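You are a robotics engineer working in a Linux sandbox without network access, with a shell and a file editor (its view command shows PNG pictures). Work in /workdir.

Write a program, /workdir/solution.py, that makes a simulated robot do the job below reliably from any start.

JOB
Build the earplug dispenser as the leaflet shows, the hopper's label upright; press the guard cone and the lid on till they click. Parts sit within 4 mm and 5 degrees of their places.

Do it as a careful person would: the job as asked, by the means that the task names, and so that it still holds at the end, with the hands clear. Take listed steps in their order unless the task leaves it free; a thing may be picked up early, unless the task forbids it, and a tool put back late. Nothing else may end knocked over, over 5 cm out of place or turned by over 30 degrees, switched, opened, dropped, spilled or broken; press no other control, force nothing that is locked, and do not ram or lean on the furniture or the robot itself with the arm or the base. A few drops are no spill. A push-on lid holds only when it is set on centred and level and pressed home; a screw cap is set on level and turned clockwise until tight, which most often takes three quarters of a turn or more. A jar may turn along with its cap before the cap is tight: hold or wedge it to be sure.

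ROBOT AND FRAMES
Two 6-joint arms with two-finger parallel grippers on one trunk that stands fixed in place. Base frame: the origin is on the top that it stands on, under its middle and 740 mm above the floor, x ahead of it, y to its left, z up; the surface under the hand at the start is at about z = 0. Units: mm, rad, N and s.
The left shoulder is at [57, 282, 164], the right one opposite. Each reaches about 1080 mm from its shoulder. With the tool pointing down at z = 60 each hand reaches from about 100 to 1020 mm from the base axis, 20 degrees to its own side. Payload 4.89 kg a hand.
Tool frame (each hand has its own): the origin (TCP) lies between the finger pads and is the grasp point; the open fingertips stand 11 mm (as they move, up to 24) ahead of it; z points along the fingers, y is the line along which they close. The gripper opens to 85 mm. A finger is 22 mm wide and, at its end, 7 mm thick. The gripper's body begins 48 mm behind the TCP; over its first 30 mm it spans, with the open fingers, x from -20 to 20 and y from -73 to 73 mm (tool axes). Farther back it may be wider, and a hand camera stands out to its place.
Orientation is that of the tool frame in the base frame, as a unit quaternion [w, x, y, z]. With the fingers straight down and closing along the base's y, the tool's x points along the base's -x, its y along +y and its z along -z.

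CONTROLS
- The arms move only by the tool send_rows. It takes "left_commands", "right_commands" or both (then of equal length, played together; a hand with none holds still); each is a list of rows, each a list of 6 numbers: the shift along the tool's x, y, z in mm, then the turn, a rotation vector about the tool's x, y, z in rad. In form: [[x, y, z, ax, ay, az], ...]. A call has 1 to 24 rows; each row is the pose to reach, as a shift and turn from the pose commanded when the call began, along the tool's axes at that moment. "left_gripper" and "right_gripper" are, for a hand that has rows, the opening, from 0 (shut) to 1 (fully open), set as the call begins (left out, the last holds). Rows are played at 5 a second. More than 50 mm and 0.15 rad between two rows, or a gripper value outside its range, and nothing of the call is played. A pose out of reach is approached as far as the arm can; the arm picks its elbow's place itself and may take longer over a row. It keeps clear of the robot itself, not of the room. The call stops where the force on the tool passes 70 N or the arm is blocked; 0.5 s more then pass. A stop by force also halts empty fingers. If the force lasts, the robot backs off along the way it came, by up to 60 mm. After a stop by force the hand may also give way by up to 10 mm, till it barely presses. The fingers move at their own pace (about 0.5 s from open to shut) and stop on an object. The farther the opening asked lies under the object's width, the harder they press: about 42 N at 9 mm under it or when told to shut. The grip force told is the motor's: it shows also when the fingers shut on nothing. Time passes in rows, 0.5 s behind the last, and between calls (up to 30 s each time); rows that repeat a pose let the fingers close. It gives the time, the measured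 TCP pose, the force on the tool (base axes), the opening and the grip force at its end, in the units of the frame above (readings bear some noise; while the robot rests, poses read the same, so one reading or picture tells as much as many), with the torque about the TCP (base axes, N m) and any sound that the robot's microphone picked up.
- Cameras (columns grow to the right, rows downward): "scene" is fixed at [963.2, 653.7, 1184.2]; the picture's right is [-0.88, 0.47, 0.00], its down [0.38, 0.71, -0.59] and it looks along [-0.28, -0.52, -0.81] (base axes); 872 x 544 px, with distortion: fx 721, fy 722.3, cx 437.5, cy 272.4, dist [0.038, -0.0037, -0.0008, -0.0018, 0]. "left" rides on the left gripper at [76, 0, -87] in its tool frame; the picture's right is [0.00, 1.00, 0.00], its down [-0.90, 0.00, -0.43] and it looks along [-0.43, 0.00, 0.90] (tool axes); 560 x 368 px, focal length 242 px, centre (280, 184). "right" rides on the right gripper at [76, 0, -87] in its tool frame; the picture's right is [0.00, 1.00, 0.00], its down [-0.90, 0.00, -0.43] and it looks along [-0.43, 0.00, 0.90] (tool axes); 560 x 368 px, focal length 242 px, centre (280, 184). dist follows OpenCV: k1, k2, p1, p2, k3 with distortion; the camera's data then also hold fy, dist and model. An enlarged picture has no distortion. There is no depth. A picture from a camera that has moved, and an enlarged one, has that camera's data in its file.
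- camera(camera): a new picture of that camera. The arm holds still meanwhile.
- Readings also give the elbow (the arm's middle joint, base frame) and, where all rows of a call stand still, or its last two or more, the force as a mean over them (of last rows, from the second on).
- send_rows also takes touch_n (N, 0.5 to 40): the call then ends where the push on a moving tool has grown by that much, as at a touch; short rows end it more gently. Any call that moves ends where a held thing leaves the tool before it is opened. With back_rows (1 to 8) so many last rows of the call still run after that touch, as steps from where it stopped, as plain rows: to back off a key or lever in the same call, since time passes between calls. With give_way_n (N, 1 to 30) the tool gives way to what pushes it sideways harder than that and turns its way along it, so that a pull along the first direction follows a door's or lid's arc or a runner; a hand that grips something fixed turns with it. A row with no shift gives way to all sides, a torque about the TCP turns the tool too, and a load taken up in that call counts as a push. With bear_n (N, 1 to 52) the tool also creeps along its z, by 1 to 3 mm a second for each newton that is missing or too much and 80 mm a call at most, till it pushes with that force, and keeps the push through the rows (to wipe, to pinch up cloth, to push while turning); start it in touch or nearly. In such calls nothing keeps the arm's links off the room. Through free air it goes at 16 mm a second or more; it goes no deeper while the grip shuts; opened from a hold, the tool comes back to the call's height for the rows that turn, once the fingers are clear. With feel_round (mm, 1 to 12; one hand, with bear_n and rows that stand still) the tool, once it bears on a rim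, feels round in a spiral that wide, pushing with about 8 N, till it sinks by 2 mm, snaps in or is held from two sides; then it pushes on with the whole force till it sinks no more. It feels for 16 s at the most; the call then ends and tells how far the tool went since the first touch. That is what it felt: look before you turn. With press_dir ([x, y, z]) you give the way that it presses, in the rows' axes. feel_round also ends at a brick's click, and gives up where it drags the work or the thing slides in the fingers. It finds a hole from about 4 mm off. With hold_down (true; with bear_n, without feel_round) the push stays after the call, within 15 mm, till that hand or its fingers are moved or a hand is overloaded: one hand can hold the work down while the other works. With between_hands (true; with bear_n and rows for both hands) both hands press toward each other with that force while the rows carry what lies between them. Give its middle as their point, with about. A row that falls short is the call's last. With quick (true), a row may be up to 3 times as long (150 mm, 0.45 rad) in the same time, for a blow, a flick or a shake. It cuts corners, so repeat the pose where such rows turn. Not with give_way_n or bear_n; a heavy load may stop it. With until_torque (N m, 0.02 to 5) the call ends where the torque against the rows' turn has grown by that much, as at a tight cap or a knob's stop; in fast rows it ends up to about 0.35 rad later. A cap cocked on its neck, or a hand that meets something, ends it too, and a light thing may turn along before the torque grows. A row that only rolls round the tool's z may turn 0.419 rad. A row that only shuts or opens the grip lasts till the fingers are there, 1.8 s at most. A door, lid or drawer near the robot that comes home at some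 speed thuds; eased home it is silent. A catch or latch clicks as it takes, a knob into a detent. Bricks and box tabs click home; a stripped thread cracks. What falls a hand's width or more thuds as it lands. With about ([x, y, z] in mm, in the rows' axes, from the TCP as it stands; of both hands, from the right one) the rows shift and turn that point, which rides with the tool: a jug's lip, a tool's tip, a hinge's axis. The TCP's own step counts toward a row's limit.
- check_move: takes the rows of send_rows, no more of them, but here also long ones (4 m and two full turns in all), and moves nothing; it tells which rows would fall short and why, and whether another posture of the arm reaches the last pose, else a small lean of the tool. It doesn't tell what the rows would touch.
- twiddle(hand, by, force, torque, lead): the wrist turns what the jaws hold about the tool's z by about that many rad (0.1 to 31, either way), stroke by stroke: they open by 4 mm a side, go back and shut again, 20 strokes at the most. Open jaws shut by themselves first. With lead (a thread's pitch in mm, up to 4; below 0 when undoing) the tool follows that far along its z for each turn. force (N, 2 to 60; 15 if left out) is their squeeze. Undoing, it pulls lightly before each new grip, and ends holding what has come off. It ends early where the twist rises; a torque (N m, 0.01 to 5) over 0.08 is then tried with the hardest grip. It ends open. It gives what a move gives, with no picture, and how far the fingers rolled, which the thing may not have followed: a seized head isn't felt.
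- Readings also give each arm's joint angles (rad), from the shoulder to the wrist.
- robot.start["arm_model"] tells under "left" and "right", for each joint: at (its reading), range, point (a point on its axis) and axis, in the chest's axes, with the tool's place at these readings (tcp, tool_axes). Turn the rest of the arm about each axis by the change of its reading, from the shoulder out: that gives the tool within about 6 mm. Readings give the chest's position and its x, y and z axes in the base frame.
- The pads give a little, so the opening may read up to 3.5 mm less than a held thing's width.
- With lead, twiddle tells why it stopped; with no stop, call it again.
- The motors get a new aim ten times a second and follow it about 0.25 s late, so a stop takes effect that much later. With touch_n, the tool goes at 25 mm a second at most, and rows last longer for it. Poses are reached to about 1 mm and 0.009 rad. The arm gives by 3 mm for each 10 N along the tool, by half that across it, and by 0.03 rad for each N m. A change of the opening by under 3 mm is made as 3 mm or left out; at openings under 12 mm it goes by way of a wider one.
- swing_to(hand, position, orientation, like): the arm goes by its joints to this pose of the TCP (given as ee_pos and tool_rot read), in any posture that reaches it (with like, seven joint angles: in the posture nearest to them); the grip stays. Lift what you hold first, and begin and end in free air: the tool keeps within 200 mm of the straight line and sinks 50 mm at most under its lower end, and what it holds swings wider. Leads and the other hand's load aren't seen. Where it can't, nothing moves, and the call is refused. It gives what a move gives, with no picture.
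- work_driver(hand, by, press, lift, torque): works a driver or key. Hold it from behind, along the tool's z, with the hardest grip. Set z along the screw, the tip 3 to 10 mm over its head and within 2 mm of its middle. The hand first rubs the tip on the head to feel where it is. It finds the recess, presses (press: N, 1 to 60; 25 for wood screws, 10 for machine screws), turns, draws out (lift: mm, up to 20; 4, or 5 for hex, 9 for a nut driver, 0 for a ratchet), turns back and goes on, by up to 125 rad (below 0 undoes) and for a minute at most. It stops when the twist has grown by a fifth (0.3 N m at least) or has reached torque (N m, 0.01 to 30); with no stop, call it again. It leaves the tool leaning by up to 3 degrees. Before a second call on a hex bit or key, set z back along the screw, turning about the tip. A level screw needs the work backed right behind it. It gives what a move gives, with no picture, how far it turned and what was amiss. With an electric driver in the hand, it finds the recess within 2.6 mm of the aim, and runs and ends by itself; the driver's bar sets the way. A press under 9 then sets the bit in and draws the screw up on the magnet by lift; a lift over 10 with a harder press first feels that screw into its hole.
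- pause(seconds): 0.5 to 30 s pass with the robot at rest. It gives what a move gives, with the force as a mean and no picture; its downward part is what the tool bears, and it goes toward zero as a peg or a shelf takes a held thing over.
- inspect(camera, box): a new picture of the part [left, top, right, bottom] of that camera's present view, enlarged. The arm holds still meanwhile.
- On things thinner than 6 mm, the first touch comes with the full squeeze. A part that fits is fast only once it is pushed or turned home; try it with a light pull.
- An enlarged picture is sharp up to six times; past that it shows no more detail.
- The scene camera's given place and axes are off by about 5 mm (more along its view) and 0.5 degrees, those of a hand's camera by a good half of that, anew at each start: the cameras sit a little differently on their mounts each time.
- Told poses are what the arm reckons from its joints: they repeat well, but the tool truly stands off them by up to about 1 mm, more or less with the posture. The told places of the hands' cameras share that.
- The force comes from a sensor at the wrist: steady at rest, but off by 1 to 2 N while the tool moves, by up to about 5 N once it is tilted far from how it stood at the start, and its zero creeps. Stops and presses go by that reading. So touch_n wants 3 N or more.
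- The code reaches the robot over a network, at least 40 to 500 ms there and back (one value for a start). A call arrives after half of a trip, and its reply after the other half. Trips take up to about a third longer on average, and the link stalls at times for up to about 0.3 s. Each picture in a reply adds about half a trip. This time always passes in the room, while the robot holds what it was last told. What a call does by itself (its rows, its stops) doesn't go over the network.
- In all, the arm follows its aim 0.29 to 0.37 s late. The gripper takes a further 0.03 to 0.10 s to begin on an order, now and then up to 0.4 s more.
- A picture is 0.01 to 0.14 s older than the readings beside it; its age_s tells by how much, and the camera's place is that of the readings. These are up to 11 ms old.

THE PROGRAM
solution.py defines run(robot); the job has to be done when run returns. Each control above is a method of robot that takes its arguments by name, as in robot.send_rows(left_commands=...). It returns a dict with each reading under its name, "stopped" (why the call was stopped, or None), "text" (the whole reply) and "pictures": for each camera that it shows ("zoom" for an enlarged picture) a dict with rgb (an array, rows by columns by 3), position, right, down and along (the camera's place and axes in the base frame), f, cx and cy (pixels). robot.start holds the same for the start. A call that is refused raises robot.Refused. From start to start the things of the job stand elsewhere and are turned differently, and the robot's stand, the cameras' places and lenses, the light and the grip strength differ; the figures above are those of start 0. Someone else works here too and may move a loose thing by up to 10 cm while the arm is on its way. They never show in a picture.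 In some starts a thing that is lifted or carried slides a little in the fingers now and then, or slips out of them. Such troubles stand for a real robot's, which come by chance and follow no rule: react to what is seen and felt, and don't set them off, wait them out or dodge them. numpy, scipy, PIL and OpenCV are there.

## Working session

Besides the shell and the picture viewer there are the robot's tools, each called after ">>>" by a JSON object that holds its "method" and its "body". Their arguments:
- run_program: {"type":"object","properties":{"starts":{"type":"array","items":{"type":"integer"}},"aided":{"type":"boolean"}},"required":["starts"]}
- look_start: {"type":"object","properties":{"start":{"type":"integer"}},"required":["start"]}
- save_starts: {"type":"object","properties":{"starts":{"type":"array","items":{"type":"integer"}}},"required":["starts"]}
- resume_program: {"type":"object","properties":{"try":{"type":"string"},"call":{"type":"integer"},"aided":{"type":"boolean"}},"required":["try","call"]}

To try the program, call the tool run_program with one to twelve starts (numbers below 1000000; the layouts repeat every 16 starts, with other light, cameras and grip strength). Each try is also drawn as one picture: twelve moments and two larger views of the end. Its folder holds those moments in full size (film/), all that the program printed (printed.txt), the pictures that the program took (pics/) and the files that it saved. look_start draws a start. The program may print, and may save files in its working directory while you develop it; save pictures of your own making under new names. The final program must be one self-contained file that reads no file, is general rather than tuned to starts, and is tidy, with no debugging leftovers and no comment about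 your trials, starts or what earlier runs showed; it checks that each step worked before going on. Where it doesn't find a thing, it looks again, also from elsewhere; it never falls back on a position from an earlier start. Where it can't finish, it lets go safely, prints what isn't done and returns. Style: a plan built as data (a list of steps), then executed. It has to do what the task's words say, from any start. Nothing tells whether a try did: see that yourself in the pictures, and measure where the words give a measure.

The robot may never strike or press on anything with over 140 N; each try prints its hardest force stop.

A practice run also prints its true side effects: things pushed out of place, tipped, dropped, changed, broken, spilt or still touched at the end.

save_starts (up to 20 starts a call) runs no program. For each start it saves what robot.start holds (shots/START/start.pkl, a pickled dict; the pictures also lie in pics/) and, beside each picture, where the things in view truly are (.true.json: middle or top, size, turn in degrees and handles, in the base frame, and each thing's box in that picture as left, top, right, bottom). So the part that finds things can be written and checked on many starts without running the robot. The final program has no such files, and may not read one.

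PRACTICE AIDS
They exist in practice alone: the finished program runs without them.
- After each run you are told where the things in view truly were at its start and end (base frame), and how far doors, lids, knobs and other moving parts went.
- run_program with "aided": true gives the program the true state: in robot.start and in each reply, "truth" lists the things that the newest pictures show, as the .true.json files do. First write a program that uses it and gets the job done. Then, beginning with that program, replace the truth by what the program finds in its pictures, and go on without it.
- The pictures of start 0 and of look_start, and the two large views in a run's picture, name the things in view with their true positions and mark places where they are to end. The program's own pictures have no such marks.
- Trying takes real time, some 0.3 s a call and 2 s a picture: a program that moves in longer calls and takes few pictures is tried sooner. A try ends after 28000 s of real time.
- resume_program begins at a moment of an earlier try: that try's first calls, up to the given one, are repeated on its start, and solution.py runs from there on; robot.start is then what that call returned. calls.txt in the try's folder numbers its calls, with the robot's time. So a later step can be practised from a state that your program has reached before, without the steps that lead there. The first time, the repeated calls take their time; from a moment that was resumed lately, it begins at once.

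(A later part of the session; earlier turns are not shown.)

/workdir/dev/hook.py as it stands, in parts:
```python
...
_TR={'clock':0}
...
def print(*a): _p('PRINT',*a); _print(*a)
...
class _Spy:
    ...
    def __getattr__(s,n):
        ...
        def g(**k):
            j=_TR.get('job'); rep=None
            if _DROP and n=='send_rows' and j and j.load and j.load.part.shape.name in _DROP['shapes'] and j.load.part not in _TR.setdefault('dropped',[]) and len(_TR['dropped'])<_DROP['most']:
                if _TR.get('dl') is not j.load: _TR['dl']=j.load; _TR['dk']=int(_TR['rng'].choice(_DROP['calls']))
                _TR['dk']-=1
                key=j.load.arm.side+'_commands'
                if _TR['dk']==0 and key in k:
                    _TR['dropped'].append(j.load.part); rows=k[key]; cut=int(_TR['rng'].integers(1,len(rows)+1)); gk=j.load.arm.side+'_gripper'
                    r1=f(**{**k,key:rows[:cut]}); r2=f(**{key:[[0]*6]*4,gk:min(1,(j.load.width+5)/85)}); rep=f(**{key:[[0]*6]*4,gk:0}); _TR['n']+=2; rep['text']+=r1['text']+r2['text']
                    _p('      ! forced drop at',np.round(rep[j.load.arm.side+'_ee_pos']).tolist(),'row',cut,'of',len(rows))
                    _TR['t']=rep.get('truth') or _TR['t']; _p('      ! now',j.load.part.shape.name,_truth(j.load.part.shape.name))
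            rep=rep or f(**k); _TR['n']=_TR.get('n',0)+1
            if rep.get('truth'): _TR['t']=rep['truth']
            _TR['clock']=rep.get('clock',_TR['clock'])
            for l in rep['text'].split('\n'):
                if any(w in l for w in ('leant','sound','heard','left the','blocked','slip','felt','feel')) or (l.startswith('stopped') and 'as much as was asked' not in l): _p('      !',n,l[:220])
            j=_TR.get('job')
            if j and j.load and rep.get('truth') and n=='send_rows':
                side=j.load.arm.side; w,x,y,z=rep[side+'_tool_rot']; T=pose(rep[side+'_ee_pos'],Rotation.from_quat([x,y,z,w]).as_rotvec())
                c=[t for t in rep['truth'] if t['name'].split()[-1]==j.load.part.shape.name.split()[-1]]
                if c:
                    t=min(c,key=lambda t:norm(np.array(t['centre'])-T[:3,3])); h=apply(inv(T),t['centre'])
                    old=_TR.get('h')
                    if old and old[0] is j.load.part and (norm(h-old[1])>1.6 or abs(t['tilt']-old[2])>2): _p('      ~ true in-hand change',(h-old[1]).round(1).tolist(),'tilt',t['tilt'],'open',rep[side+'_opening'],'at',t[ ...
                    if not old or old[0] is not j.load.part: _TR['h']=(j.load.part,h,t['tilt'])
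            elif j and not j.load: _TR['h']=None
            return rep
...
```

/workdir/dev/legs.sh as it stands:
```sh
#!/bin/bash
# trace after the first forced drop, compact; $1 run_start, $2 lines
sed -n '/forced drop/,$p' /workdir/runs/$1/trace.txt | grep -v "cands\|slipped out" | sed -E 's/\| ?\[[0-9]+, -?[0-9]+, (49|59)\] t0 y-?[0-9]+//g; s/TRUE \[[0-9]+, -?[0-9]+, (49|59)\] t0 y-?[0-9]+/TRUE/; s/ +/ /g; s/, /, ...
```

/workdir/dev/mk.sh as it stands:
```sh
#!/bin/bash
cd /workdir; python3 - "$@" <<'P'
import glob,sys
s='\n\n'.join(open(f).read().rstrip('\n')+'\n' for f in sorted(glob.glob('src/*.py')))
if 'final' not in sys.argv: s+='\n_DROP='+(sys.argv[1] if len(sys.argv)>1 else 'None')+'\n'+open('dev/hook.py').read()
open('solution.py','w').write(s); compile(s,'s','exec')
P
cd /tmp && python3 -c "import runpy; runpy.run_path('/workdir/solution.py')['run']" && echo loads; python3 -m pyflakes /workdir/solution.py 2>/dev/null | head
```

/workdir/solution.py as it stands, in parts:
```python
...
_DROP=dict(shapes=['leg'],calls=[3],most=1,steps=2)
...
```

```bash
cd /workdir && for s in 20 23 24 26; do echo "## $s"; dev/legs.sh 027_start$s 40 135; done
```

```text
## 20
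 121 #54 ! forced drop at [631.0,-92.0,140.0] row 8 of 17
 121 #54 ! now leg [630,-92,45] t0 y94 
 127 #55 ~ true in-hand change [17.3,-0.1,64.1] tilt 0 open 0.0 at [630.0,-92.0,45.0]
 132 #59 v19 leg 0.67 [630.6,-92.1,0.0] t[-0.0,0.0] y-2.5 moved 4.0 TRUE [630,-92,45] t0 y94 
 132 #59 v19 leg 0.22 [629.2,-92.0,4.0] t[0.0,0.0] y-2.5 moved 1.5 TRUE [630,-92,45] t0 y94 
 143 #63 v20 leg 0.62 [630.9,-91.8,-0.0] t[-0.0,-0.0] y-2.5 moved 0.4 TRUE [630,-92,45] t0 y94 
 143 #63 v20 leg 0.13 [631.4,-91.8,4.0] t[0.0,-0.0] y-2.5 moved 0.8 TRUE [630,-92,45] t0 y94 
 147 #66 v21 held leg 0.58 [630.8,-92.0,30.6] t[0.0,-0.3] y-3.2 change [0.0,-0.6,-0.1] [-0.1,0.0,0.8] TRUE [631,-92,76] t0 y94 
 152 #69 v22 held leg 0.65 [628.3,79.3,70.6] t[-0.2,0.3] y-4.4 change [-0.0,-0.0,-0.0] [-0.0,-0.1,0.1] TRUE [628,80,116] t0 y92 
 152 #70 v23 foot 0.67 [603.7,28.9,-0.0] t[0.1,-0.0] y-24.3 moved 0.2 TRUE [604,29,18] t0 y-144
 155 #72 v24 held leg 0.69 [625.7,80.2,42.0] t[0.0,-0.2] y-4.6 change [0.1,-0.0,-0.0] [-0.0,0.1,0.1] TRUE [626,80,87] t0 y92 
 161 #73 is_home True [0.3,-0.1,-0.1] t[0.0,-0.2] y-0.3
 167 #78 v25 leg 0.75 [624.8,80.1,14.6] t[0.9,-0.0] y-4.3 moved 2.0 TRUE 
 173 #80 PRINT The dispenser is built.
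 173 #80 end,cpu 31
## 23
 124 #55 ! forced drop at [516.0,14.0,146.0] row 12 of 16
 124 #55 ! now leg [594,-377,49] t0 y79 
 131 #56 ~ true in-hand change [14.0,-4.6,55.2] tilt 0 open 0.0 at [517.0,9.0,59.0]
 142 #61 v19 leg 0.18 [521.6,19.6,14.2] t[0.0,0.0] y1.4 moved 11.9 TRUE 
 142 #61 v19 leg 0.13 [501.4,27.6,4.0] t[-0.0,0.0] y1.4 moved 10.0 TRUE 
 144 #63 v20 lying 0.31 [450.0,-145.0,6.0] dir 0 TRUE 
 152 #66 v21 leg 0.03 [407.8,-188.7,12.0] t[-0.0,0.0] y-0.0 moved 13.0 TRUE 
 152 #66 v21 leg 0.03 [387.7,-183.2,4.0] t[0.0,0.0] y0.0 moved 12.6 TRUE 
 159 #69 v22 leg 0.20 [606.8,158.9,12.0] t[0.0,-0.0] y-0.0 moved 10.0 TRUE 
 159 #69 v22 leg 0.13 [606.4,157.1,4.0] t[0.0,-0.0] y-0.0 moved 7.2 TRUE 
 162 #71 v23 lying 0.25 [447.0,-145.0,6.0] dir 0 TRUE 
 167 #73 v24 leg 0.16 [607.3,159.0,12.0] t[-0.0,0.0] y0.0 moved 9.3 TRUE 
 167 #73 v24 leg 0.12 [606.4,156.6,4.0] t[0.0,0.0] y-0.0 moved 7.0 TRUE 
 171 #75 v25 leg 0.75 [516.7,8.2,16.0] t[-0.1,-0.0] y0.0 moved 13.4 TRUE 
 171 #75 v25 leg 0.26 [520.6,7.7,4.0] t[-0.0,0.0] y0.0 moved 2.2 TRUE 
 181 #79 v26 leg 0.43 [514.6,8.3,15.8] t[-0.1,-0.0] y-0.0 moved 2.2 TRUE 
 181 #79 v26 leg 0.16 [515.0,8.2,4.0] t[-0.0,-0.0] y0.0 moved 1.7 TRUE 
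 187 #83 v27 held leg 0.56 [516.4,8.3,45.1] t[-0.9,-0.1] y-0.2 change [-0.7,-0.2,0.4] [-0.0,-0.9,0.2] TRUE | [517,9,88] t0 y79 
 190 #86 v28 held leg 0.69 [511.1,24.9,70.7] t[0.1,-0.0] y1.4 change [-0.6,-0.1,0.6] [-0.0,0.4,0.2] TRUE | [512,26,115] t1 y80 
 190 #87 v29 foot 0.74 [523.2,-30.3,0.2] t[-0.0,0.0] y12.0 moved 1.1 TRUE [523,-30,18] t0 y12
 193 #89 v30 held leg 0.64 [511.9,24.9,42.3] t[0.4,0.0] y1.8 change [-0.4,0.0,0.4] [-0.0,0.3,0.1] TRUE | [512,26,87] t1 y81 
 199 #90 is_home True [-0.1,0.2,0.3] t[-0.0,0.1] y0.2
 205 #95 v31 leg 0.84 [509.2,24.4,14.7] t[1.0,-0.0] y2.0 moved 2.3 TRUE 
 209 #96 PRINT The dispenser is built.
 209 #96 end,cpu 37
## 24
 139 #55 ! forced drop at [583.0,-194.0,137.0] row 4 of 16
 139 #55 ! now leg [596,-345,49] t0 y76 
 145 #56 ~ true in-hand change [15.8,-0.8,56.4] tilt 0 open 0.0 at [582.0,-195.0,49.0]
 151 #60 v19 leg 0.67 [582.1,-194.6,4.0] t[0.0,-0.0] y0.6 moved 0.5 TRUE 
 151 #60 v19 leg 0.19 [582.1,-194.6,4.0] t[0.0,-0.0] y0.6 moved 0.5 TRUE 
 162 #64 v20 leg 0.58 [582.5,-194.6,4.0] t[0.0,0.0] y0.6 moved 0.4 TRUE 
 162 #64 v20 leg 0.17 [582.6,-194.6,4.0] t[-0.0,0.0] y0.6 moved 0.5 TRUE 
 167 #67 v21 held leg 0.57 [582.4,-193.9,34.2] t[0.1,0.1] y0.7 change [0.0,0.0,-0.1] [0.0,0.1,-0.2] TRUE | [582,-194,79] t0 y78 
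 173 #70 v22 held leg 0.56 [507.6,49.5,70.5] t[0.1,-0.1] y1.8 change [0.1,-0.0,-0.1] [-0.0,0.0,0.1] TRUE | [507,49,115] t0 y79 
 173 #71 v23 foot 0.63 [545.5,7.7,-0.0] t[0.1,0.0] y42.0 moved 0.2 TRUE [545,8,18] t0 y162
 178 #73 v24 held leg 0.53 [508.5,49.2,42.5] t[-0.3,0.2] y2.2 change [0.1,0.0,-0.1] [-0.0,0.0,0.2] TRUE | [508,49,87] t0 y80 
 184 #74 is_home True [0.1,0.3,0.3] t[0.1,-0.3] y0.2
 191 #79 v25 leg 0.79 [505.9,49.6,14.9] t[1.2,0.0] y2.0 moved 2.3 TRUE 
 197 #81 PRINT The dispenser is built.
 197 #81 end,cpu 31
## 26
 131 #55 ! forced drop at [571.0,-144.0,141.0] row 6 of 14
 131 #55 ! now leg [606,-374,49] t0 y94 | [572,-144,45] t0 y103 | [599,-255,49] t3 y91
 136 #56 ~ true in-hand change [16.1,-0.7,65.2] tilt 0 open 0.0 at [572.0,-144.0,45.0]
 142 #60 v19 leg 0.71 [571.8,-143.9,0.0] t[0.0,0.0] y-1.6 moved 4.0 TRUE | [572,-144,45] t0 y103 | [599,-255,49] t3 y91
 142 #60 v19 leg 0.20 [570.4,-143.8,4.0] t[-0.0,-0.0] y-1.6 moved 0.9 TRUE | [572,-144,45] t0 y103 | [599,-255,49] t3 y91
 153 #64 v20 leg 0.72 [572.2,-143.4,0.2] t[0.0,0.0] y-1.6 moved 0.6 TRUE | [572,-144,45] t0 y103 | [599,-255,49] t3 y91
 153 #64 v20 leg 0.12 [572.3,-143.4,4.0] t[-0.0,0.0] y-1.6 moved 0.7 TRUE | [572,-144,45] t0 y103 | [599,-255,49] t3 y91
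 158 #67 v21 held leg 0.61 [571.5,-143.7,30.0] t[0.0,-0.1] y-1.6 change [0.2,-0.2,-0.3] [-0.0,0.0,0.1] TRUE | [571,-144,75] t0 y103 | [
 162 #70 v22 held leg 0.62 [547.7,-6.4,71.4] t[-0.3,-0.2] y-2.9 change [0.2,0.0,-0.2] [-0.1,-0.1,0.3] TRUE | [547,-7,116] t0 y102 | [59
 162 #71 v23 foot 0.69 [594.7,-37.5,0.0] t[0.1,-0.0] y57.1 moved 0.2 TRUE [595,-38,18] t0 y177
 166 #73 v24 held leg 0.67 [547.5,-6.7,43.1] t[-0.3,-0.1] y-2.7 change [0.1,0.0,-0.1] [0.0,-0.0,-0.2] TRUE | [547,-7,88] t0 y102 | [599
 172 #74 is_home True [0.0,-0.4,0.5] t[0.1,0.3] y-0.2
 178 #79 v25 leg 0.71 [546.3,-7.6,15.0] t[0.4,0.1] y-2.9 moved 1.7 TRUE | [599,-255,49] t3 y91
 184 #81 PRINT The dispenser is built.
 184 #81 end,cpu 31
```

View /workdir/runs/027_start20/film.png

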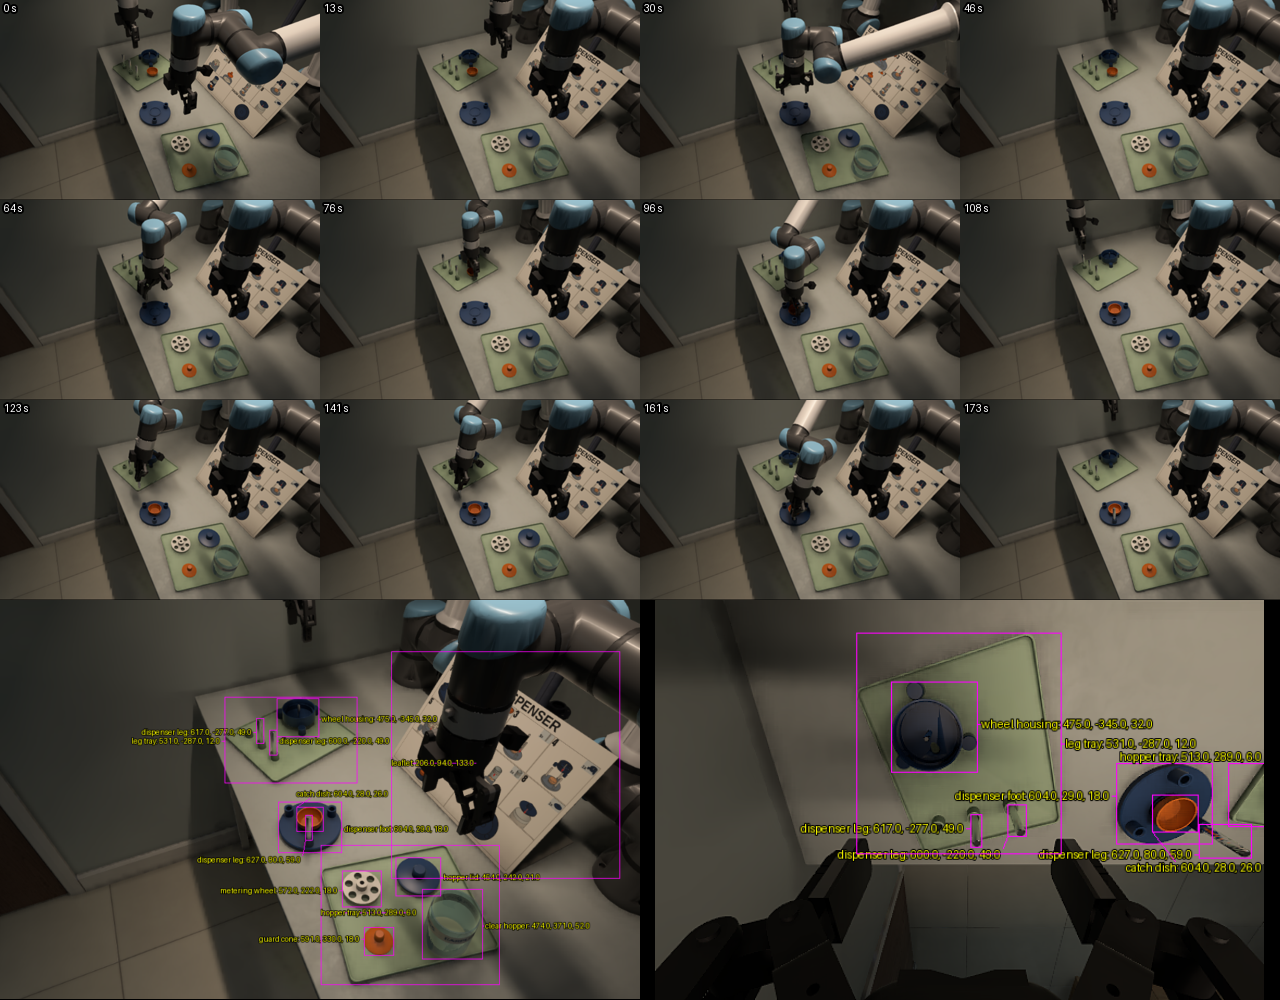

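```bash
cd /workdir && python3 - <<'P'
f='dev/hook.py'; s=open(f).read()
s=s.replace("r1=f(**{**k,key:rows[:cut]}); r2=f(**{key:[[0]*6]*4,gk:min(1,(j.load.width+5)/85)}); rep=f(**{key:[[0]*6]*4,gk:0}); _TR['n']+=2;",
"r1=f(**{**k,key:rows[:cut]}); a=_TR['rng'].uniform(0,6.28); tp=_DROP.get('tip',0)*np.array([0,0,0,np.cos(a),np.sin(a),0]); tr=np.outer([1/3,2/3,1,1],tp); f(**{key:tr.tolist()}); r2=f(**{key:[[0]*6]*6,gk:min(1,(j.load.width+(14 if _DROP.get('tip') else 5))/85)}); rep=f(**{key:(-tr).tolist(),gk:0}); _TR['n']+=3;")
open(f,'w').write(s)
P
dev/mk.sh "dict(shapes=['leg'],calls=[3],most=1,steps=2,tip=0.25)"
```

```text
loads
```

>>> {"method": "run_program", "body": {"starts": [20,23,24,26], "aided": true}}

```text
start 20: the program ran to its end; ended at 184 s after 84 calls; force stops 0; side effects: disp leg on the floor; picture: runs/028_start20/film.png
truly, at the start (base frame, mm): dispenser foot middle [604.0, 29.0, 18.0], turned -144.0 degrees; dispenser leg middle [634.0, -335.0, 49.0], turned 106.0 degrees; dispenser leg middle [617.0, -277.0, 49.0], turned 106.0 degrees; dispenser leg middle [600.0, -220.0, 49.0], turned 106.0 degrees; catch dish middle [514.0, -227.0, 16.0], turned 106.0 degrees; wheel housing middle [475.0, -345.0, 32.0], turned 106.0 degrees; metering wheel middle [572.0, 222.0, 18.0], turned 80.0 degrees; clear hopper middle [474.0, 371.0, 52.0], turned 53.0 degrees; guard cone middle [591.0, 330.0, 18.0], turned 80.0 degrees; hopper lid middle [454.0, 242.0, 21.0], turned 80.0 degrees; hopper tray middle [513.0, 289.0, 6.0], turned 80.0 degrees; leg tray middle [531.0, -287.0, 12.0], turned 106.0 degrees; leaflet middle [206.0, 94.0, 133.0], turned 95.0 degrees
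truly, at the end (base frame, mm): dispenser foot middle [604.0, 29.0, 18.0], turned -144.0 degrees; dispenser leg middle [875.0, -128.0, -734.0], turned -137.0 degrees; dispenser leg middle [626.0, 80.0, 59.0], turned 99.0 degrees; dispenser leg middle [600.0, -220.0, 49.0], turned 106.0 degrees; catch dish middle [604.0, 29.0, 26.0], turned 112.0 degrees; wheel housing middle [475.0, -345.0, 32.0], turned 106.0 degrees; metering wheel middle [572.0, 222.0, 18.0], turned 80.0 degrees; clear hopper middle [474.0, 371.0, 52.0], turned 53.0 degrees; guard cone middle [591.0, 330.0, 18.0], turned 80.0 degrees; hopper lid middle [454.0, 242.0, 21.0], turned 80.0 degrees; hopper tray middle [513.0, 289.0, 6.0], turned 80.0 degrees; leg tray middle [531.0, -287.0, 12.0], turned 106.0 degrees; leaflet middle [206.0, 94.0, 133.0], turned 95.0 degrees
The leg: it slipped out of the fingers.
The dispenser is built.

start 23: the program ran to its end; ended at 386 s after 154 calls; force stops 0; side effects: none; picture: runs/028_start23/film.png
truly, at the start (base frame, mm): dispenser foot middle [523.0, -30.0, 18.0], turned 12.0 degrees; dispenser leg middle [594.0, -377.0, 49.0], turned 79.0 degrees; dispenser leg middle [605.0, -318.0, 49.0], turned 79.0 degrees; dispenser leg middle [617.0, -259.0, 49.0], turned 79.0 degrees; catch dish middle [536.0, -226.0, 16.0], turned 79.0 degrees; wheel housing middle [448.0, -313.0, 32.0], turned 79.0 degrees; metering wheel middle [588.0, 175.0, 18.0], turned 79.0 degrees; clear hopper middle [475.0, 305.0, 52.0], turned 79.0 degrees; guard cone middle [580.0, 284.0, 18.0], turned -14.0 degrees; hopper lid middle [470.0, 196.0, 21.0], turned 79.0 degrees; leg tray middle [525.0, -287.0, 12.0], turned 79.0 degrees; hopper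 tray middle [529.0, 242.0, 6.0], turned 79.0 degrees
truly, at the end (base frame, mm): dispenser foot middle [523.0, -30.0, 18.0], turned 12.0 degrees; dispenser leg middle [594.0, -377.0, 49.0], turned 79.0 degrees; dispenser leg middle [511.0, 25.0, 59.0], turned 84.0 degrees; dispenser leg middle [617.0, -259.0, 49.0], turned 79.0 degrees; catch dish middle [523.0, -30.0, 26.0], turned 60.0 degrees; wheel housing middle [448.0, -313.0, 32.0], turned 79.0 degrees; metering wheel middle [656.0, 108.0, 18.0], turned 69.0 degrees; clear hopper middle [558.0, 243.0, 52.0], turned 69.0 degrees; guard cone middle [652.0, 198.0, 18.0], turned -26.0 degrees; hopper lid middle [543.0, 150.0, 21.0], turned 68.0 degrees; leg tray middle [525.0, -287.0, 12.0], turned 79.0 degrees; hopper tray middle [590.0, 164.0, 6.0], turned 67.0 degrees; leaflet middle [235.0, -109.0, 133.0], turned 86.0 degrees
The leg: it slipped out of the fingers.
The leg: it slipped out of the fingers.
The leg: it slipped out of the fingers.
The dispenser is built.

start 24: the program ran to its end; ended at 240 s after 94 calls; force stops 0; side effects: none; picture: runs/028_start24/film.png
truly, at the start (base frame, mm): dispenser foot middle [545.0, 8.0, 18.0], turned 162.0 degrees; dispenser leg middle [596.0, -345.0, 49.0], turned 76.0 degrees; dispenser leg middle [611.0, -286.0, 49.0], turned 76.0 degrees; dispenser leg middle [625.0, -228.0, 49.0], turned 76.0 degrees; catch dish middle [547.0, -191.0, 16.0], turned 76.0 degrees; wheel housing middle [454.0, -273.0, 32.0], turned 76.0 degrees; metering wheel middle [615.0, 186.0, 18.0], turned 84.0 degrees; clear hopper middle [492.0, 306.0, 52.0], turned 84.0 degrees; guard cone middle [598.0, 299.0, 18.0], turned -95.0 degrees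; hopper lid middle [496.0, 197.0, 21.0], turned 84.0 degrees; leg tray middle [532.0, -251.0, 12.0], turned 76.0 degrees; hopper tray middle [551.0, 248.0, 6.0], turned 84.0 degrees; leaflet middle [214.0, 47.0, 133.0], turned 97.0 degrees
truly, at the end (base frame, mm): dispenser foot middle [545.0, 8.0, 18.0], turned 162.0 degrees; dispenser leg middle [596.0, -345.0, 49.0], turned 76.0 degrees; dispenser leg middle [611.0, -286.0, 49.0], turned 76.0 degrees; dispenser leg middle [508.0, 49.0, 59.0], turned 159.0 degrees; catch dish middle [545.0, 8.0, 26.0], turned 88.0 degrees; wheel housing middle [454.0, -273.0, 32.0], turned 76.0 degrees; metering wheel middle [615.0, 186.0, 18.0], turned 84.0 degrees; clear hopper middle [492.0, 306.0, 52.0], turned 84.0 degrees; guard cone middle [598.0, 299.0, 18.0], turned -95.0 degrees; hopper lid middle [496.0, 197.0, 21.0], turned 84.0 degrees; leg tray middle [532.0, -251.0, 12.0], turned 76.0 degrees; hopper tray middle [551.0, 248.0, 6.0], turned 84.0 degrees; leaflet middle [214.0, 47.0, 133.0], turned 97.0 degrees
The leg: it slipped out of the fingers.
The dispenser is built.

start 26: the program ran to its end; ended at 235 s after 97 calls; force stops 0; side effects: none; picture: runs/028_start26/film.png
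truly, at the start (base frame, mm): dispenser foot middle [595.0, -38.0, 18.0], turned 177.0 degrees; dispenser leg middle [605.0, -375.0, 49.0], turned 94.0 degrees; dispenser leg middle [602.0, -315.0, 49.0], turned 94.0 degrees; dispenser leg middle [598.0, -255.0, 49.0], turned 94.0 degrees; catch dish middle [512.0, -243.0, 16.0], turned 94.0 degrees; wheel housing middle [448.0, -349.0, 32.0], turned 94.0 degrees; metering wheel middle [597.0, 158.0, 18.0], turned 79.0 degrees; clear hopper middle [516.0, 306.0, 52.0], turned -141.0 degrees; guard cone middle [618.0, 266.0, 18.0], turned 79.0 degrees; hopper lid middle [479.0, 180.0, 21.0], turned 79.0 degrees; leg tray middle [516.0, -305.0, 12.0], turned 94.0 degrees; hopper tray middle [539.0, 225.0, 6.0], turned 79.0 degrees; leaflet middle [224.0, -101.0, 133.0], turned 83.0 degrees
truly, at the end (base frame, mm): dispenser foot middle [595.0, -37.0, 18.0], turned 177.0 degrees; dispenser leg middle [605.0, -375.0, 49.0], turned 94.0 degrees; dispenser leg middle [548.0, -7.0, 59.0], turned 85.0 degrees; dispenser leg middle [600.0, -251.0, 49.0], turned 89.0 degrees; catch dish middle [595.0, -37.0, 26.0], turned 121.0 degrees; wheel housing middle [448.0, -349.0, 32.0], turned 94.0 degrees; metering wheel middle [597.0, 158.0, 18.0], turned 79.0 degrees; clear hopper middle [516.0, 306.0, 52.0], turned -141.0 degrees; guard cone middle [618.0, 266.0, 18.0], turned 79.0 degrees; hopper lid middle [479.0, 180.0, 21.0], turned 79.0 degrees; leg tray middle [516.0, -305.0, 12.0], turned 94.0 degrees; hopper tray middle [539.0, 225.0, 6.0], turned 79.0 degrees; leaflet middle [236.0, -104.0, 133.0], turned 86.0 degrees
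The leg: it slipped out of the fingers.
The dispenser is built.
```

```bash
cd /workdir && for s in 23; do echo "## $s"; dev/legs.sh 028_start$s 70 135; done; for s in 24 26; do echo "## $s"; dev/legs.sh 028_start$s 22 135; done
```

```text
## 23
 127 #57 ! forced drop at [516.0,12.0,148.0] row 12 of 16
 127 #57 ! now leg [594,-377,49] t0 y79 | [578,101,6] t90 y-101 
 135 #58 ~ true in-hand change [-31.4,88.0,125.1] tilt 90 open 0.0 at [578.0,101.0,6.0]
 146 #63 v19 leg 0.16 [501.0,32.8,2.2] t[0.0,0.0] y1.2 moved 17.6 TRUE | [578,101,6] t90 y-101 
 146 #63 v19 leg 0.11 [501.9,28.2,4.0] t[-0.0,0.0] y1.2 moved 9.9 TRUE | [578,101,6] t90 y-101 
 148 #65 v20 lying 0.64 [575.0,103.0,6.0] dir 172 TRUE | [578,101,6] t90 y-101 
 153 #67 v21 lying 0.59 [577.0,105.0,6.0] dir 168 TRUE | [578,101,6] t90 y-101 
 184 #77 ~ true in-hand change [112.3,28.7,207.0] tilt 90 open 0.0 at [621.0,77.0,10.0]
 191 #81 v22 leg 0.08 [644.0,20.4,8.0] t[-0.0,-0.0] y-44.1 moved 11.6 TRUE | [621,77,10] t90 y74 
 191 #81 v22 leg 0.05 [646.4,20.2,4.0] t[-0.0,0.0] y-44.1 moved 9.8 TRUE | [621,77,10] t90 y74 
 193 #83 v23 lying 0.52 [625.0,74.0,6.0] dir 165 TRUE | [621,77,10] t90 y74 
 197 #85 v24 lying 0.54 [625.0,74.0,6.0] dir 165 TRUE | [621,77,10] t90 y74 
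 232 #97 v25 leg 0.19 [610.9,128.8,0.0] t[0.0,-0.0] y-0.0 moved 4.3 TRUE | [618,63,10] t90 y-105 
 232 #97 v25 leg 0.15 [610.3,130.3,4.0] t[0.0,-0.0] y-0.0 moved 2.8 TRUE | [618,63,10] t90 y-105 
 234 #99 v26 lying 0.60 [620.0,62.0,6.0] dir 158 TRUE | [618,63,10] t90 y-105 
 239 #101 v27 lying 0.57 [620.0,60.0,6.0] dir 162 TRUE | [618,63,10] t90 y-105 
 277 #112 ~ true in-hand change [-0.3,-1.8,2.1] tilt 91 open 11.6 at [679.0,-18.0,219.0]
 279 #113 ! send_rows heard: thud
 284 #116 v28 leg 0.19 [641.4,14.0,0.0] t[0.0,0.0] y-44.7 moved 9.2 TRUE | [618,-22,6] t90 y-137 
 284 #116 v28 leg 0.15 [653.8,16.4,4.0] t[0.0,-0.0] y-44.7 moved 6.7 TRUE | [618,-22,6] t90 y-137 
 286 #118 v29 lying 0.54 [619.0,-22.0,6.0] dir 134 TRUE | [618,-22,6] t90 y-137 
 301 #123 v30 lying 0.47 [613.0,-18.0,6.0] dir 131 TRUE | [618,-22,6] t90 y-137 
 344 #135 ! send_rows the right upper arm leant on something,up to 8 N
 344 #135 ~ true in-hand change [-0.8,0.3,-0.0] tilt 180 open 12.0 at [660.0,0.0,280.0]
 347 #136 ! send_rows the right upper arm leant on something,up to 8 N
 352 #137 ! send_rows the right upper arm leant on something,up to 6 N
 354 #138 ! send_rows the right upper arm leant on something,up to 5 N
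 356 #139 ! send_rows the right upper arm leant on something,up to 4 N
 358 #140 ! send_rows the right upper arm leant on something,up to 6 N
 358 #140 ~ true in-hand change [30.7,1.1,14.6] tilt 180 open 12.0 at [661.0,1.0,279.0]
 363 #142 v31 held leg 0.53 [661.3,-0.5,234.6] t[-0.5,0.4] y0.9 change [0.7,0.1,5.3] [0.2,-0.5,-1.0] TRUE | [661,1,279] t180 y83 
 366 #144 v32 held leg 0.68 [510.9,27.2,71.2] t[0.0,-0.7] y1.1 change [-0.0,-0.0,0.0] [-0.1,0.0,0.4] TRUE | [511,27,116] t179 y83 
 366 #145 v33 foot 0.74 [522.7,-30.6,0.3] t[0.0,0.1] y12.0 moved 0.8 TRUE [523,-30,18] t0 y12
 370 #147 v34 held leg 0.62 [510.6,24.1,41.9] t[0.2,0.3] y2.0 change [-0.0,0.0,-0.0] [-0.0,-0.0,0.2] TRUE | [511,25,87] t179 y84 
 376 #148 is_home True [0.2,0.1,0.2] t[-0.0,-0.1] y-0.0
 382 #153 v35 leg 0.79 [509.5,24.4,14.7] t[0.8,0.1] y2.0 moved 1.7 TRUE | [511,25,59] t180 y84 
 386 #154 PRINT The dispenser is built.
 386 #154 end,cpu 43
## 24
 139 #55 ! forced drop at [600.0,-166.0,137.0] row 3 of 14
 139 #55 ! now leg [596,-345,49] t0 y76 | [564,-174,10] t90 y104
 146 #56 ~ true in-hand change [59.1,-7.1,85.3] tilt 90 open 0.0 at [564.0,-174.0,10.0]
 153 #60 v19 leg 0.14 [591.1,-167.2,-4.0] t[0.0,-0.0] y1.3 moved 11.4 TRUE | [564,-174,10] t90 y104
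 153 #60 v19 leg 0.11 [597.3,-161.2,4.0] t[0.0,0.0] y1.3 moved 5.5 TRUE | [564,-174,10] t90 y104
 156 #62 v20 lying 0.47 [571.0,-173.0,6.0] dir 10 TRUE | [564,-174,10] t90 y104
 160 #64 v21 lying 0.43 [571.0,-173.0,6.0] dir 10 TRUE | [564,-174,10] t90 y104
 193 #75 ~ true in-hand change [-0.6,-0.3,0.7] tilt 180 open 12.0 at [661.0,1.0,278.0]
 208 #80 ~ true in-hand change [31.3,0.2,14.7] tilt 180 open 11.6 at [661.0,0.0,278.0]
 213 #82 v22 held leg 0.40 [679.0,-0.3,237.6] t[-13.0,0.1] y0.1 change [-0.9,-0.2,4.7] [0.0,-13.1,-0.2] TRUE | [661,0,278] t180 y158
 217 #83 ~ true in-hand change [0.1,0.0,1.1] tilt 167 open 11.6 at [499.0,48.0,114.0]
 217 #84 v23 held leg 0.63 [488.4,47.6,71.3] t[13.1,0.3] y2.2 change [1.0,0.0,1.6] [-0.2,13.0,0.2] TRUE | [499,48,115] t167 y159
 217 #85 v24 foot 0.71 [544.9,7.1,0.1] t[0.0,0.0] y41.8 moved 0.9 TRUE [545,8,18] t0 y162
 222 #86 ~ true in-hand change [0.6,-0.2,-1.2] tilt 180 open 11.6 at [508.0,49.0,87.0]
 222 #87 v25 held leg 0.59 [508.1,49.1,42.1] t[-0.0,-0.0] y1.8 change [0.2,-0.0,-0.2] [0.0,-0.0,-0.1] TRUE | [508,49,87] t180 y159
 228 #88 is_home True [0.4,0.2,0.4] t[-0.0,-0.0] y0.0
 235 #93 v26 leg 0.71 [506.1,49.3,14.7] t[1.1,-0.1] y1.8 moved 1.7 TRUE | [508,49,59] t180 y159
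 240 #94 PRINT The dispenser is built.
 240 #94 end,cpu 34
## 26
 132 #56 ! forced drop at [571.0,-144.0,141.0] row 6 of 14
 132 #56 ! now leg [605,-375,49] t0 y94 | [566,-133,14] t80 y161 | [600,-251,49] t8 y89
 140 #57 ~ true in-hand change [30.5,10.4,92.6] tilt 80 open 0.0 at [566.0,-133.0,14.0]
 146 #61 v19 leg 0.05 [579.3,-136.5,4.0] t[-0.0,0.0] y-1.5 moved 11.0 TRUE | [566,-133,14] t80 y161 | [600,-251,49] t8 y89
 146 #61 v19 leg 0.05 [577.6,-146.9,4.0] t[0.0,-0.0] y-1.5 moved 7.0 TRUE | [566,-133,14] t80 y161 | [600,-251,49] t8 y89
 148 #63 v20 lying 0.33 [565.0,-134.0,6.0] dir 89 TRUE | [566,-133,14] t80 y161 | [600,-251,49] t8 y89
 153 #65 v21 leg 0.15 [596.9,-177.0,-8.0] t[0.0,-0.0] y-0.0 moved 12.2 TRUE | [566,-133,14] t80 y161 | [600,-251,49] t8 y89
 153 #65 v21 leg 0.13 [586.5,-172.4,4.0] t[0.0,0.0] y0.0 moved 9.1 TRUE | [566,-133,14] t80 y161 | [600,-251,49] t8 y89
 156 #67 v22 lying 0.44 [565.0,-136.0,6.0] dir 89 TRUE | [566,-133,14] t80 y161 | [600,-251,49] t8 y89
 191 #78 ! send_rows the right upper arm leant on something,up to 9 N
 191 #78 ~ true in-hand change [-0.3,0.7,0.7] tilt 11 open 11.5 at [654.0,-5.0,289.0]
 195 #79 ! send_rows the right upper arm leant on something,up to 9 N
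 200 #80 ! send_rows the right upper arm leant on something,up to 6 N
 201 #81 ! send_rows the right upper arm leant on something,up to 5 N
 201 #81 ~ true in-hand change [-0.1,-0.0,3.9] tilt 4 open 12.5 at [655.0,-1.0,288.0]
 203 #82 ~ true in-hand change [1.7,5.1,-1.7] tilt 3 open 38.4 at [653.0,0.0,287.0]
 206 #83 ~ true in-hand change [45.2,-6.0,9.3] tilt 3 open 11.5 at [653.0,-1.0,287.0]
 211 #85 v23 held leg 0.38 [659.3,-0.3,240.2] t[0.4,0.2] y0.4 change [0.1,-0.0,-0.2] [0.0,0.4,-0.4] TRUE | [653,0,287] t3 y89 | [600,-2
 214 #87 v24 held leg 0.58 [543.8,-7.6,71.2] t[0.7,0.4] y-2.4 change [0.3,-0.1,-0.2] [0.1,0.4,-0.7] TRUE | [540,-7,119] t3 y86 | [600,-
 214 #88 v25 foot 0.63 [594.7,-37.4,-0.0] t[0.1,0.0] y57.2 moved 0.3 TRUE [595,-37,18] t0 y177
 218 #90 v26 held leg 0.53 [545.9,-6.6,41.5] t[0.7,-0.1] y-2.7 change [0.2,-0.1,-0.3] [-0.0,0.4,0.2] TRUE | [542,-7,89] t3 y87 | [600,-
 224 #91 is_home True [1.1,0.1,3.6] t[0.0,-0.1] y-0.2
```

View /workdir/runs/028_start23/film.png

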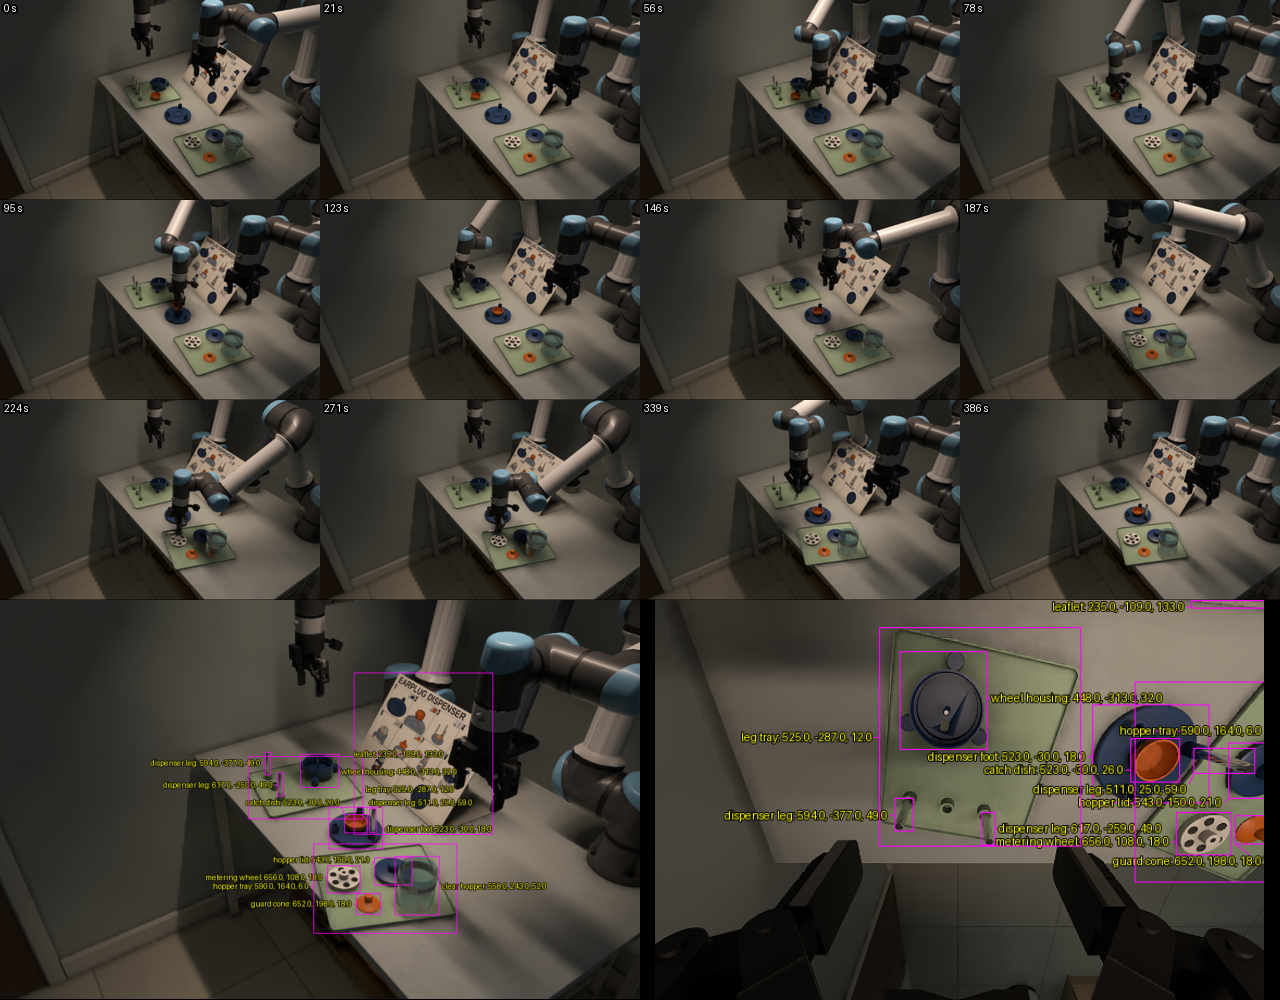

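```bash
cd /workdir && ls runs/028_start23; sed -n '66,80p;103,113p' runs/028_start23/calls.txt | cut -c1-260; python3 dev/rep.py 28:23 20 21 24 27
```

```text
calls.txt
film
film.png
log.pkl
pics
printed.txt
solution.py
trace.txt
66 152.7 s send_rows
67 152.7 s inspect
68 154.8 s send_rows
69 156.4 s send_rows
70 162.0 s send_rows
71 165.3 s send_rows
72 170.2 s send_rows
73 171.6 s send_rows
74 177.8 s send_rows
75 179.7 s send_rows
76 180.7 s send_rows
77 183.8 s send_rows
78 185.4 s send_rows
79 187.4 s send_rows
80 190.8 s send_rows
103 243.0 s send_rows
104 248.5 s send_rows
105 254.1 s send_rows
106 258.5 s send_rows
107 263.5 s send_rows
108 264.9 s send_rows
109 271.1 s send_rows
110 273.2 s send_rows
111 274.2 s send_rows
112 277.2 s send_rows
113 278.8 s send_rows
```

View /workdir/view/a.png

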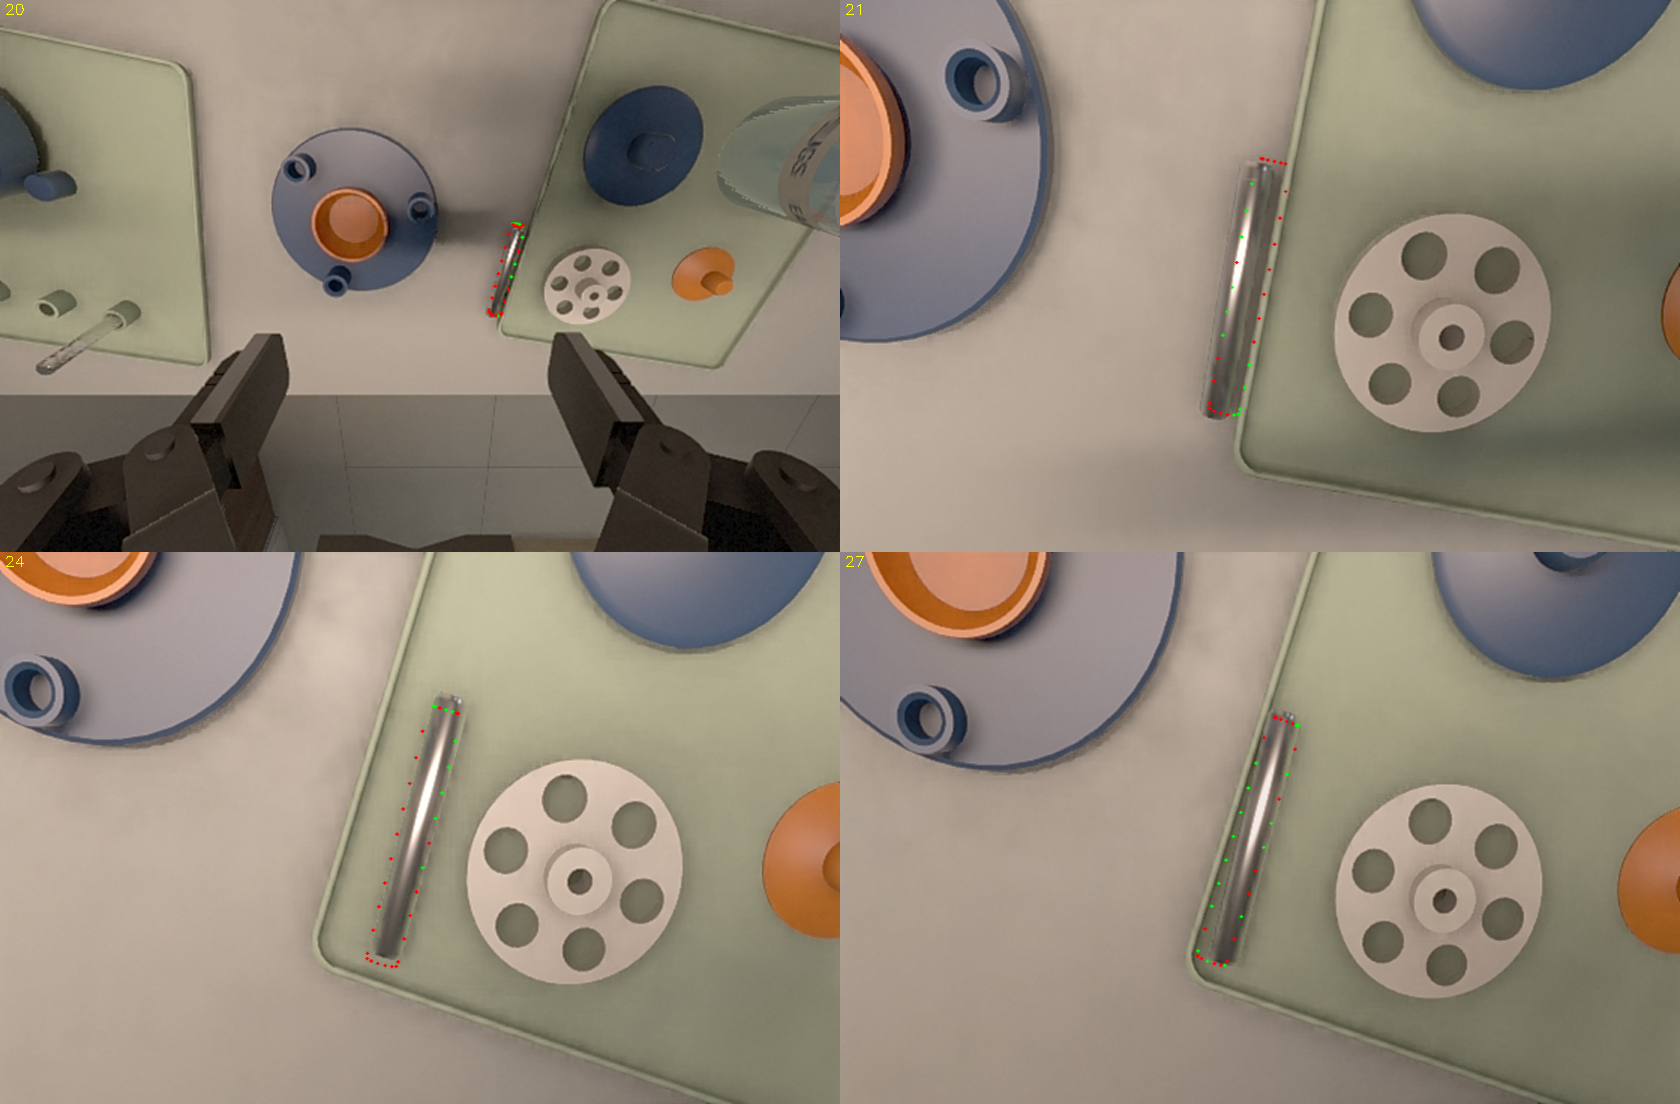

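```bash
cd /workdir && for f in runs/0{15,16,17,18,19,20,21,23}_start*/trace.txt; do n=$(basename $(dirname $f)); s=${n#*start}; awk -v n=$n -v l=$((s%16)) '/ == /{step=$4} /leant/{match($0,/the [a-z]+ [a-z ]+ leant/); w=substr($0,RSTART+4,RLENGTH-10); match($0,/up to [0-9]+/); v=substr($0,RSTART+6,RLENGTH-6)+0; k=w" @"step; if(v>m[k])m[k]=v; c[k]++} END{o=""; for(k in m) o=o" | "k" "m[k]"N x"c[k]; if(o!="") print "L"l, n, o}' $f; done | sort -V | cut -c1-220; grep -h -m1 leant runs/023_start3/trace.txt runs/0*_start{15,31,47,63,79}/trace.txt 2>/dev/null| head -5
```

```text
L15 015_start47  | right upper arm @leg 12N x4
L15 016_start47  | right upper arm @leg 15N x4
L15 017_start47  | right upper arm @leg 12N x4
L15 018_start63  | right upper arm @leg 18N x4
L15 020_start79  | right upper arm @leg 12N x4
  219 #100       ! send_rows the right upper arm leant on something, up to 11 N
  297 #123       ! send_rows the right upper arm leant on something, up to 12 N
  282 #131       ! send_rows the right upper arm leant on something, up to 15 N
  289 #121       ! send_rows the right upper arm leant on something, up to 12 N
  233 #105       ! send_rows the right upper arm leant on something, up to 18 N
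```

```bash
cd /workdir && grep -B6 -A2 -m1 leant runs/018_start63/trace.txt | cut -c1-150; grep leant runs/018_start63/trace.txt | cut -c1-100; ls runs/018_start63/film; ls shots | head -30; python3 - <<'P'
import json,glob
for s in range(16):
    fs=glob.glob(f'/workdir/shots/{s}/pics/*scene*.true.json')
    if not fs: continue
    t=json.load(open(fs[0])); t=t if isinstance(t,list) else t.get('things',t)
    print(s,[(x['name'].split()[-1],[int(v) for v in x['centre'][:2]]) + ((int(x['yaw']),) if 'leaflet' in x['name'] else ()) for x in t if x['name'].split()[-1] in('leaflet','foot','leg')])
P
```

```text
  210 #94    v31 leg 0.69 [613.7, -330.9, 4.2] t[0.1, -0.0] y-0.0 moved 0.3    TRUE 
  210 #94    v31 leg 0.63 [613.8, -330.8, 4.2] t[0.1, -0.0] y-0.0 moved 0.1    TRUE 
  214 #97    v32 held leg 0.69 [613.3, -330.7, 34.4] t[0.0, -0.2] y0.0 change [0.1, -0.2, -0.5] [-0.2, 0.0, -0.0]    TRUE 
  224 #101    v33 held leg 0.66 [679.2, 20.1, 71.6] t[-0.4, -0.1] y-1.6 change [0.1, -0.0, -0.1] [-0.1, -0.1, -0.0]    TRUE 
  224 #102    v34 foot 0.73 [629.9, -6.3, -0.2] t[-0.0, 0.0] y58.6 moved 0.5    TRUE 
  227 #104    v35 held leg 0.68 [679.0, 20.3, 42.0] t[0.2, -0.0] y-1.2 change [-0.0, -0.0, 0.0] [-0.0, 0.1, -0.0]    TRUE 
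  233 #105       ! send_rows the right upper arm leant on something, up to 18 N
  233 #105    is_home True [-0.3, 0.3, 0.6] t[0.2, 0.1] y0.2
  234 #106       ! send_rows the right upper arm leant on something, up to 17 N
  233 #105       ! send_rows the right upper arm leant on something, up to 18 N
  234 #106       ! send_rows the right upper arm leant on something, up to 17 N
  236 #107       ! send_rows the right upper arm leant on something, up to 16 N
  237 #108       ! send_rows the right upper arm leant on something, up to 15 N
00_0s.png
01_36s.png
02_71s.png
03_93s.png
04_117s.png
05_143s.png
06_188s.png
07_224s.png
08_268s.png
09_314s.png
10_401s.png
11_473s.png
0
1
10
11
12
13
14
15
2
3
4
5
6
7
8
9
0 [('foot', [502, -23]), ('leg', [567, -385]), ('leg', [562, -325]), ('leg', [556, -266]), ('leaflet', [189, -82], 87)]
1 [('foot', [628, -88]), ('leg', [597, -468]), ('leg', [608, -409]), ('leg', [619, -350]), ('leaflet', [216, -62], 80)]
2 [('foot', [573, -3]), ('leg', [599, -386]), ('leg', [592, -326]), ('leg', [584, -267])]
3 [('foot', [534, -94]), ('leg', [613, -438]), ('leg', [609, -378]), ('leg', [606, -318]), ('leaflet', [195, -71], 80)]
4 [('foot', [604, 29]), ('leg', [634, -335]), ('leg', [617, -277]), ('leg', [600, -220]), ('leaflet', [206, 94], 95)]
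5 [('foot', [505, -35]), ('leg', [604, -367]), ('leg', [610, -307]), ('leg', [616, -247]), ('leaflet', [219, 49], 91)]
6 [('foot', [471, 70]), ('leg', [578, -292]), ('leg', [584, -233]), ('leg', [590, -173]), ('leaflet', [189, 37], 99)]
7 [('foot', [523, -30]), ('leg', [594, -377]), ('leg', [605, -318]), ('leg', [617, -259]), ('leaflet', [213, -100], 80)]
8 [('foot', [545, 8]), ('leg', [596, -345]), ('leg', [611, -286]), ('leg', [625, -228]), ('leaflet', [214, 47], 97)]
9 [('foot', [608, -22]), ('leg', [634, -381]), ('leg', [630, -321]), ('leg', [626, -262]), ('leaflet', [215, -15], 98)]
10 [('foot', [595, -38]), ('leg', [605, -375]), ('leg', [602, -315]), ('leg', [598, -255]), ('leaflet', [224, -101], 83)]
11 [('foot', [526, -32]), ('leg', [588, -391]), ('leg', [600, -332]), ('leg', [611, -273]), ('leaflet', [210, 22], 91)]
12 [('foot', [505, 12]), ('leg', [620, -315]), ('leg', [618, -255]), ('leg', [616, -195]), ('leaflet', [230, -71], 82)]
13 [('foot', [523, -95]), ('leg', [613, -416]), ('leg', [617, -356]), ('leg', [622, -296]), ('leaflet', [199, -21], 79)]
14 [('foot', [513, -45]), ('leg', [651, -380]), ('leg', [652, -320]), ('leg', [652, -260])]
15 [('foot', [630, -6]), ('leg', [614, -331]), ('leg', [598, -273]), ('leg', [583, -215])]
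```

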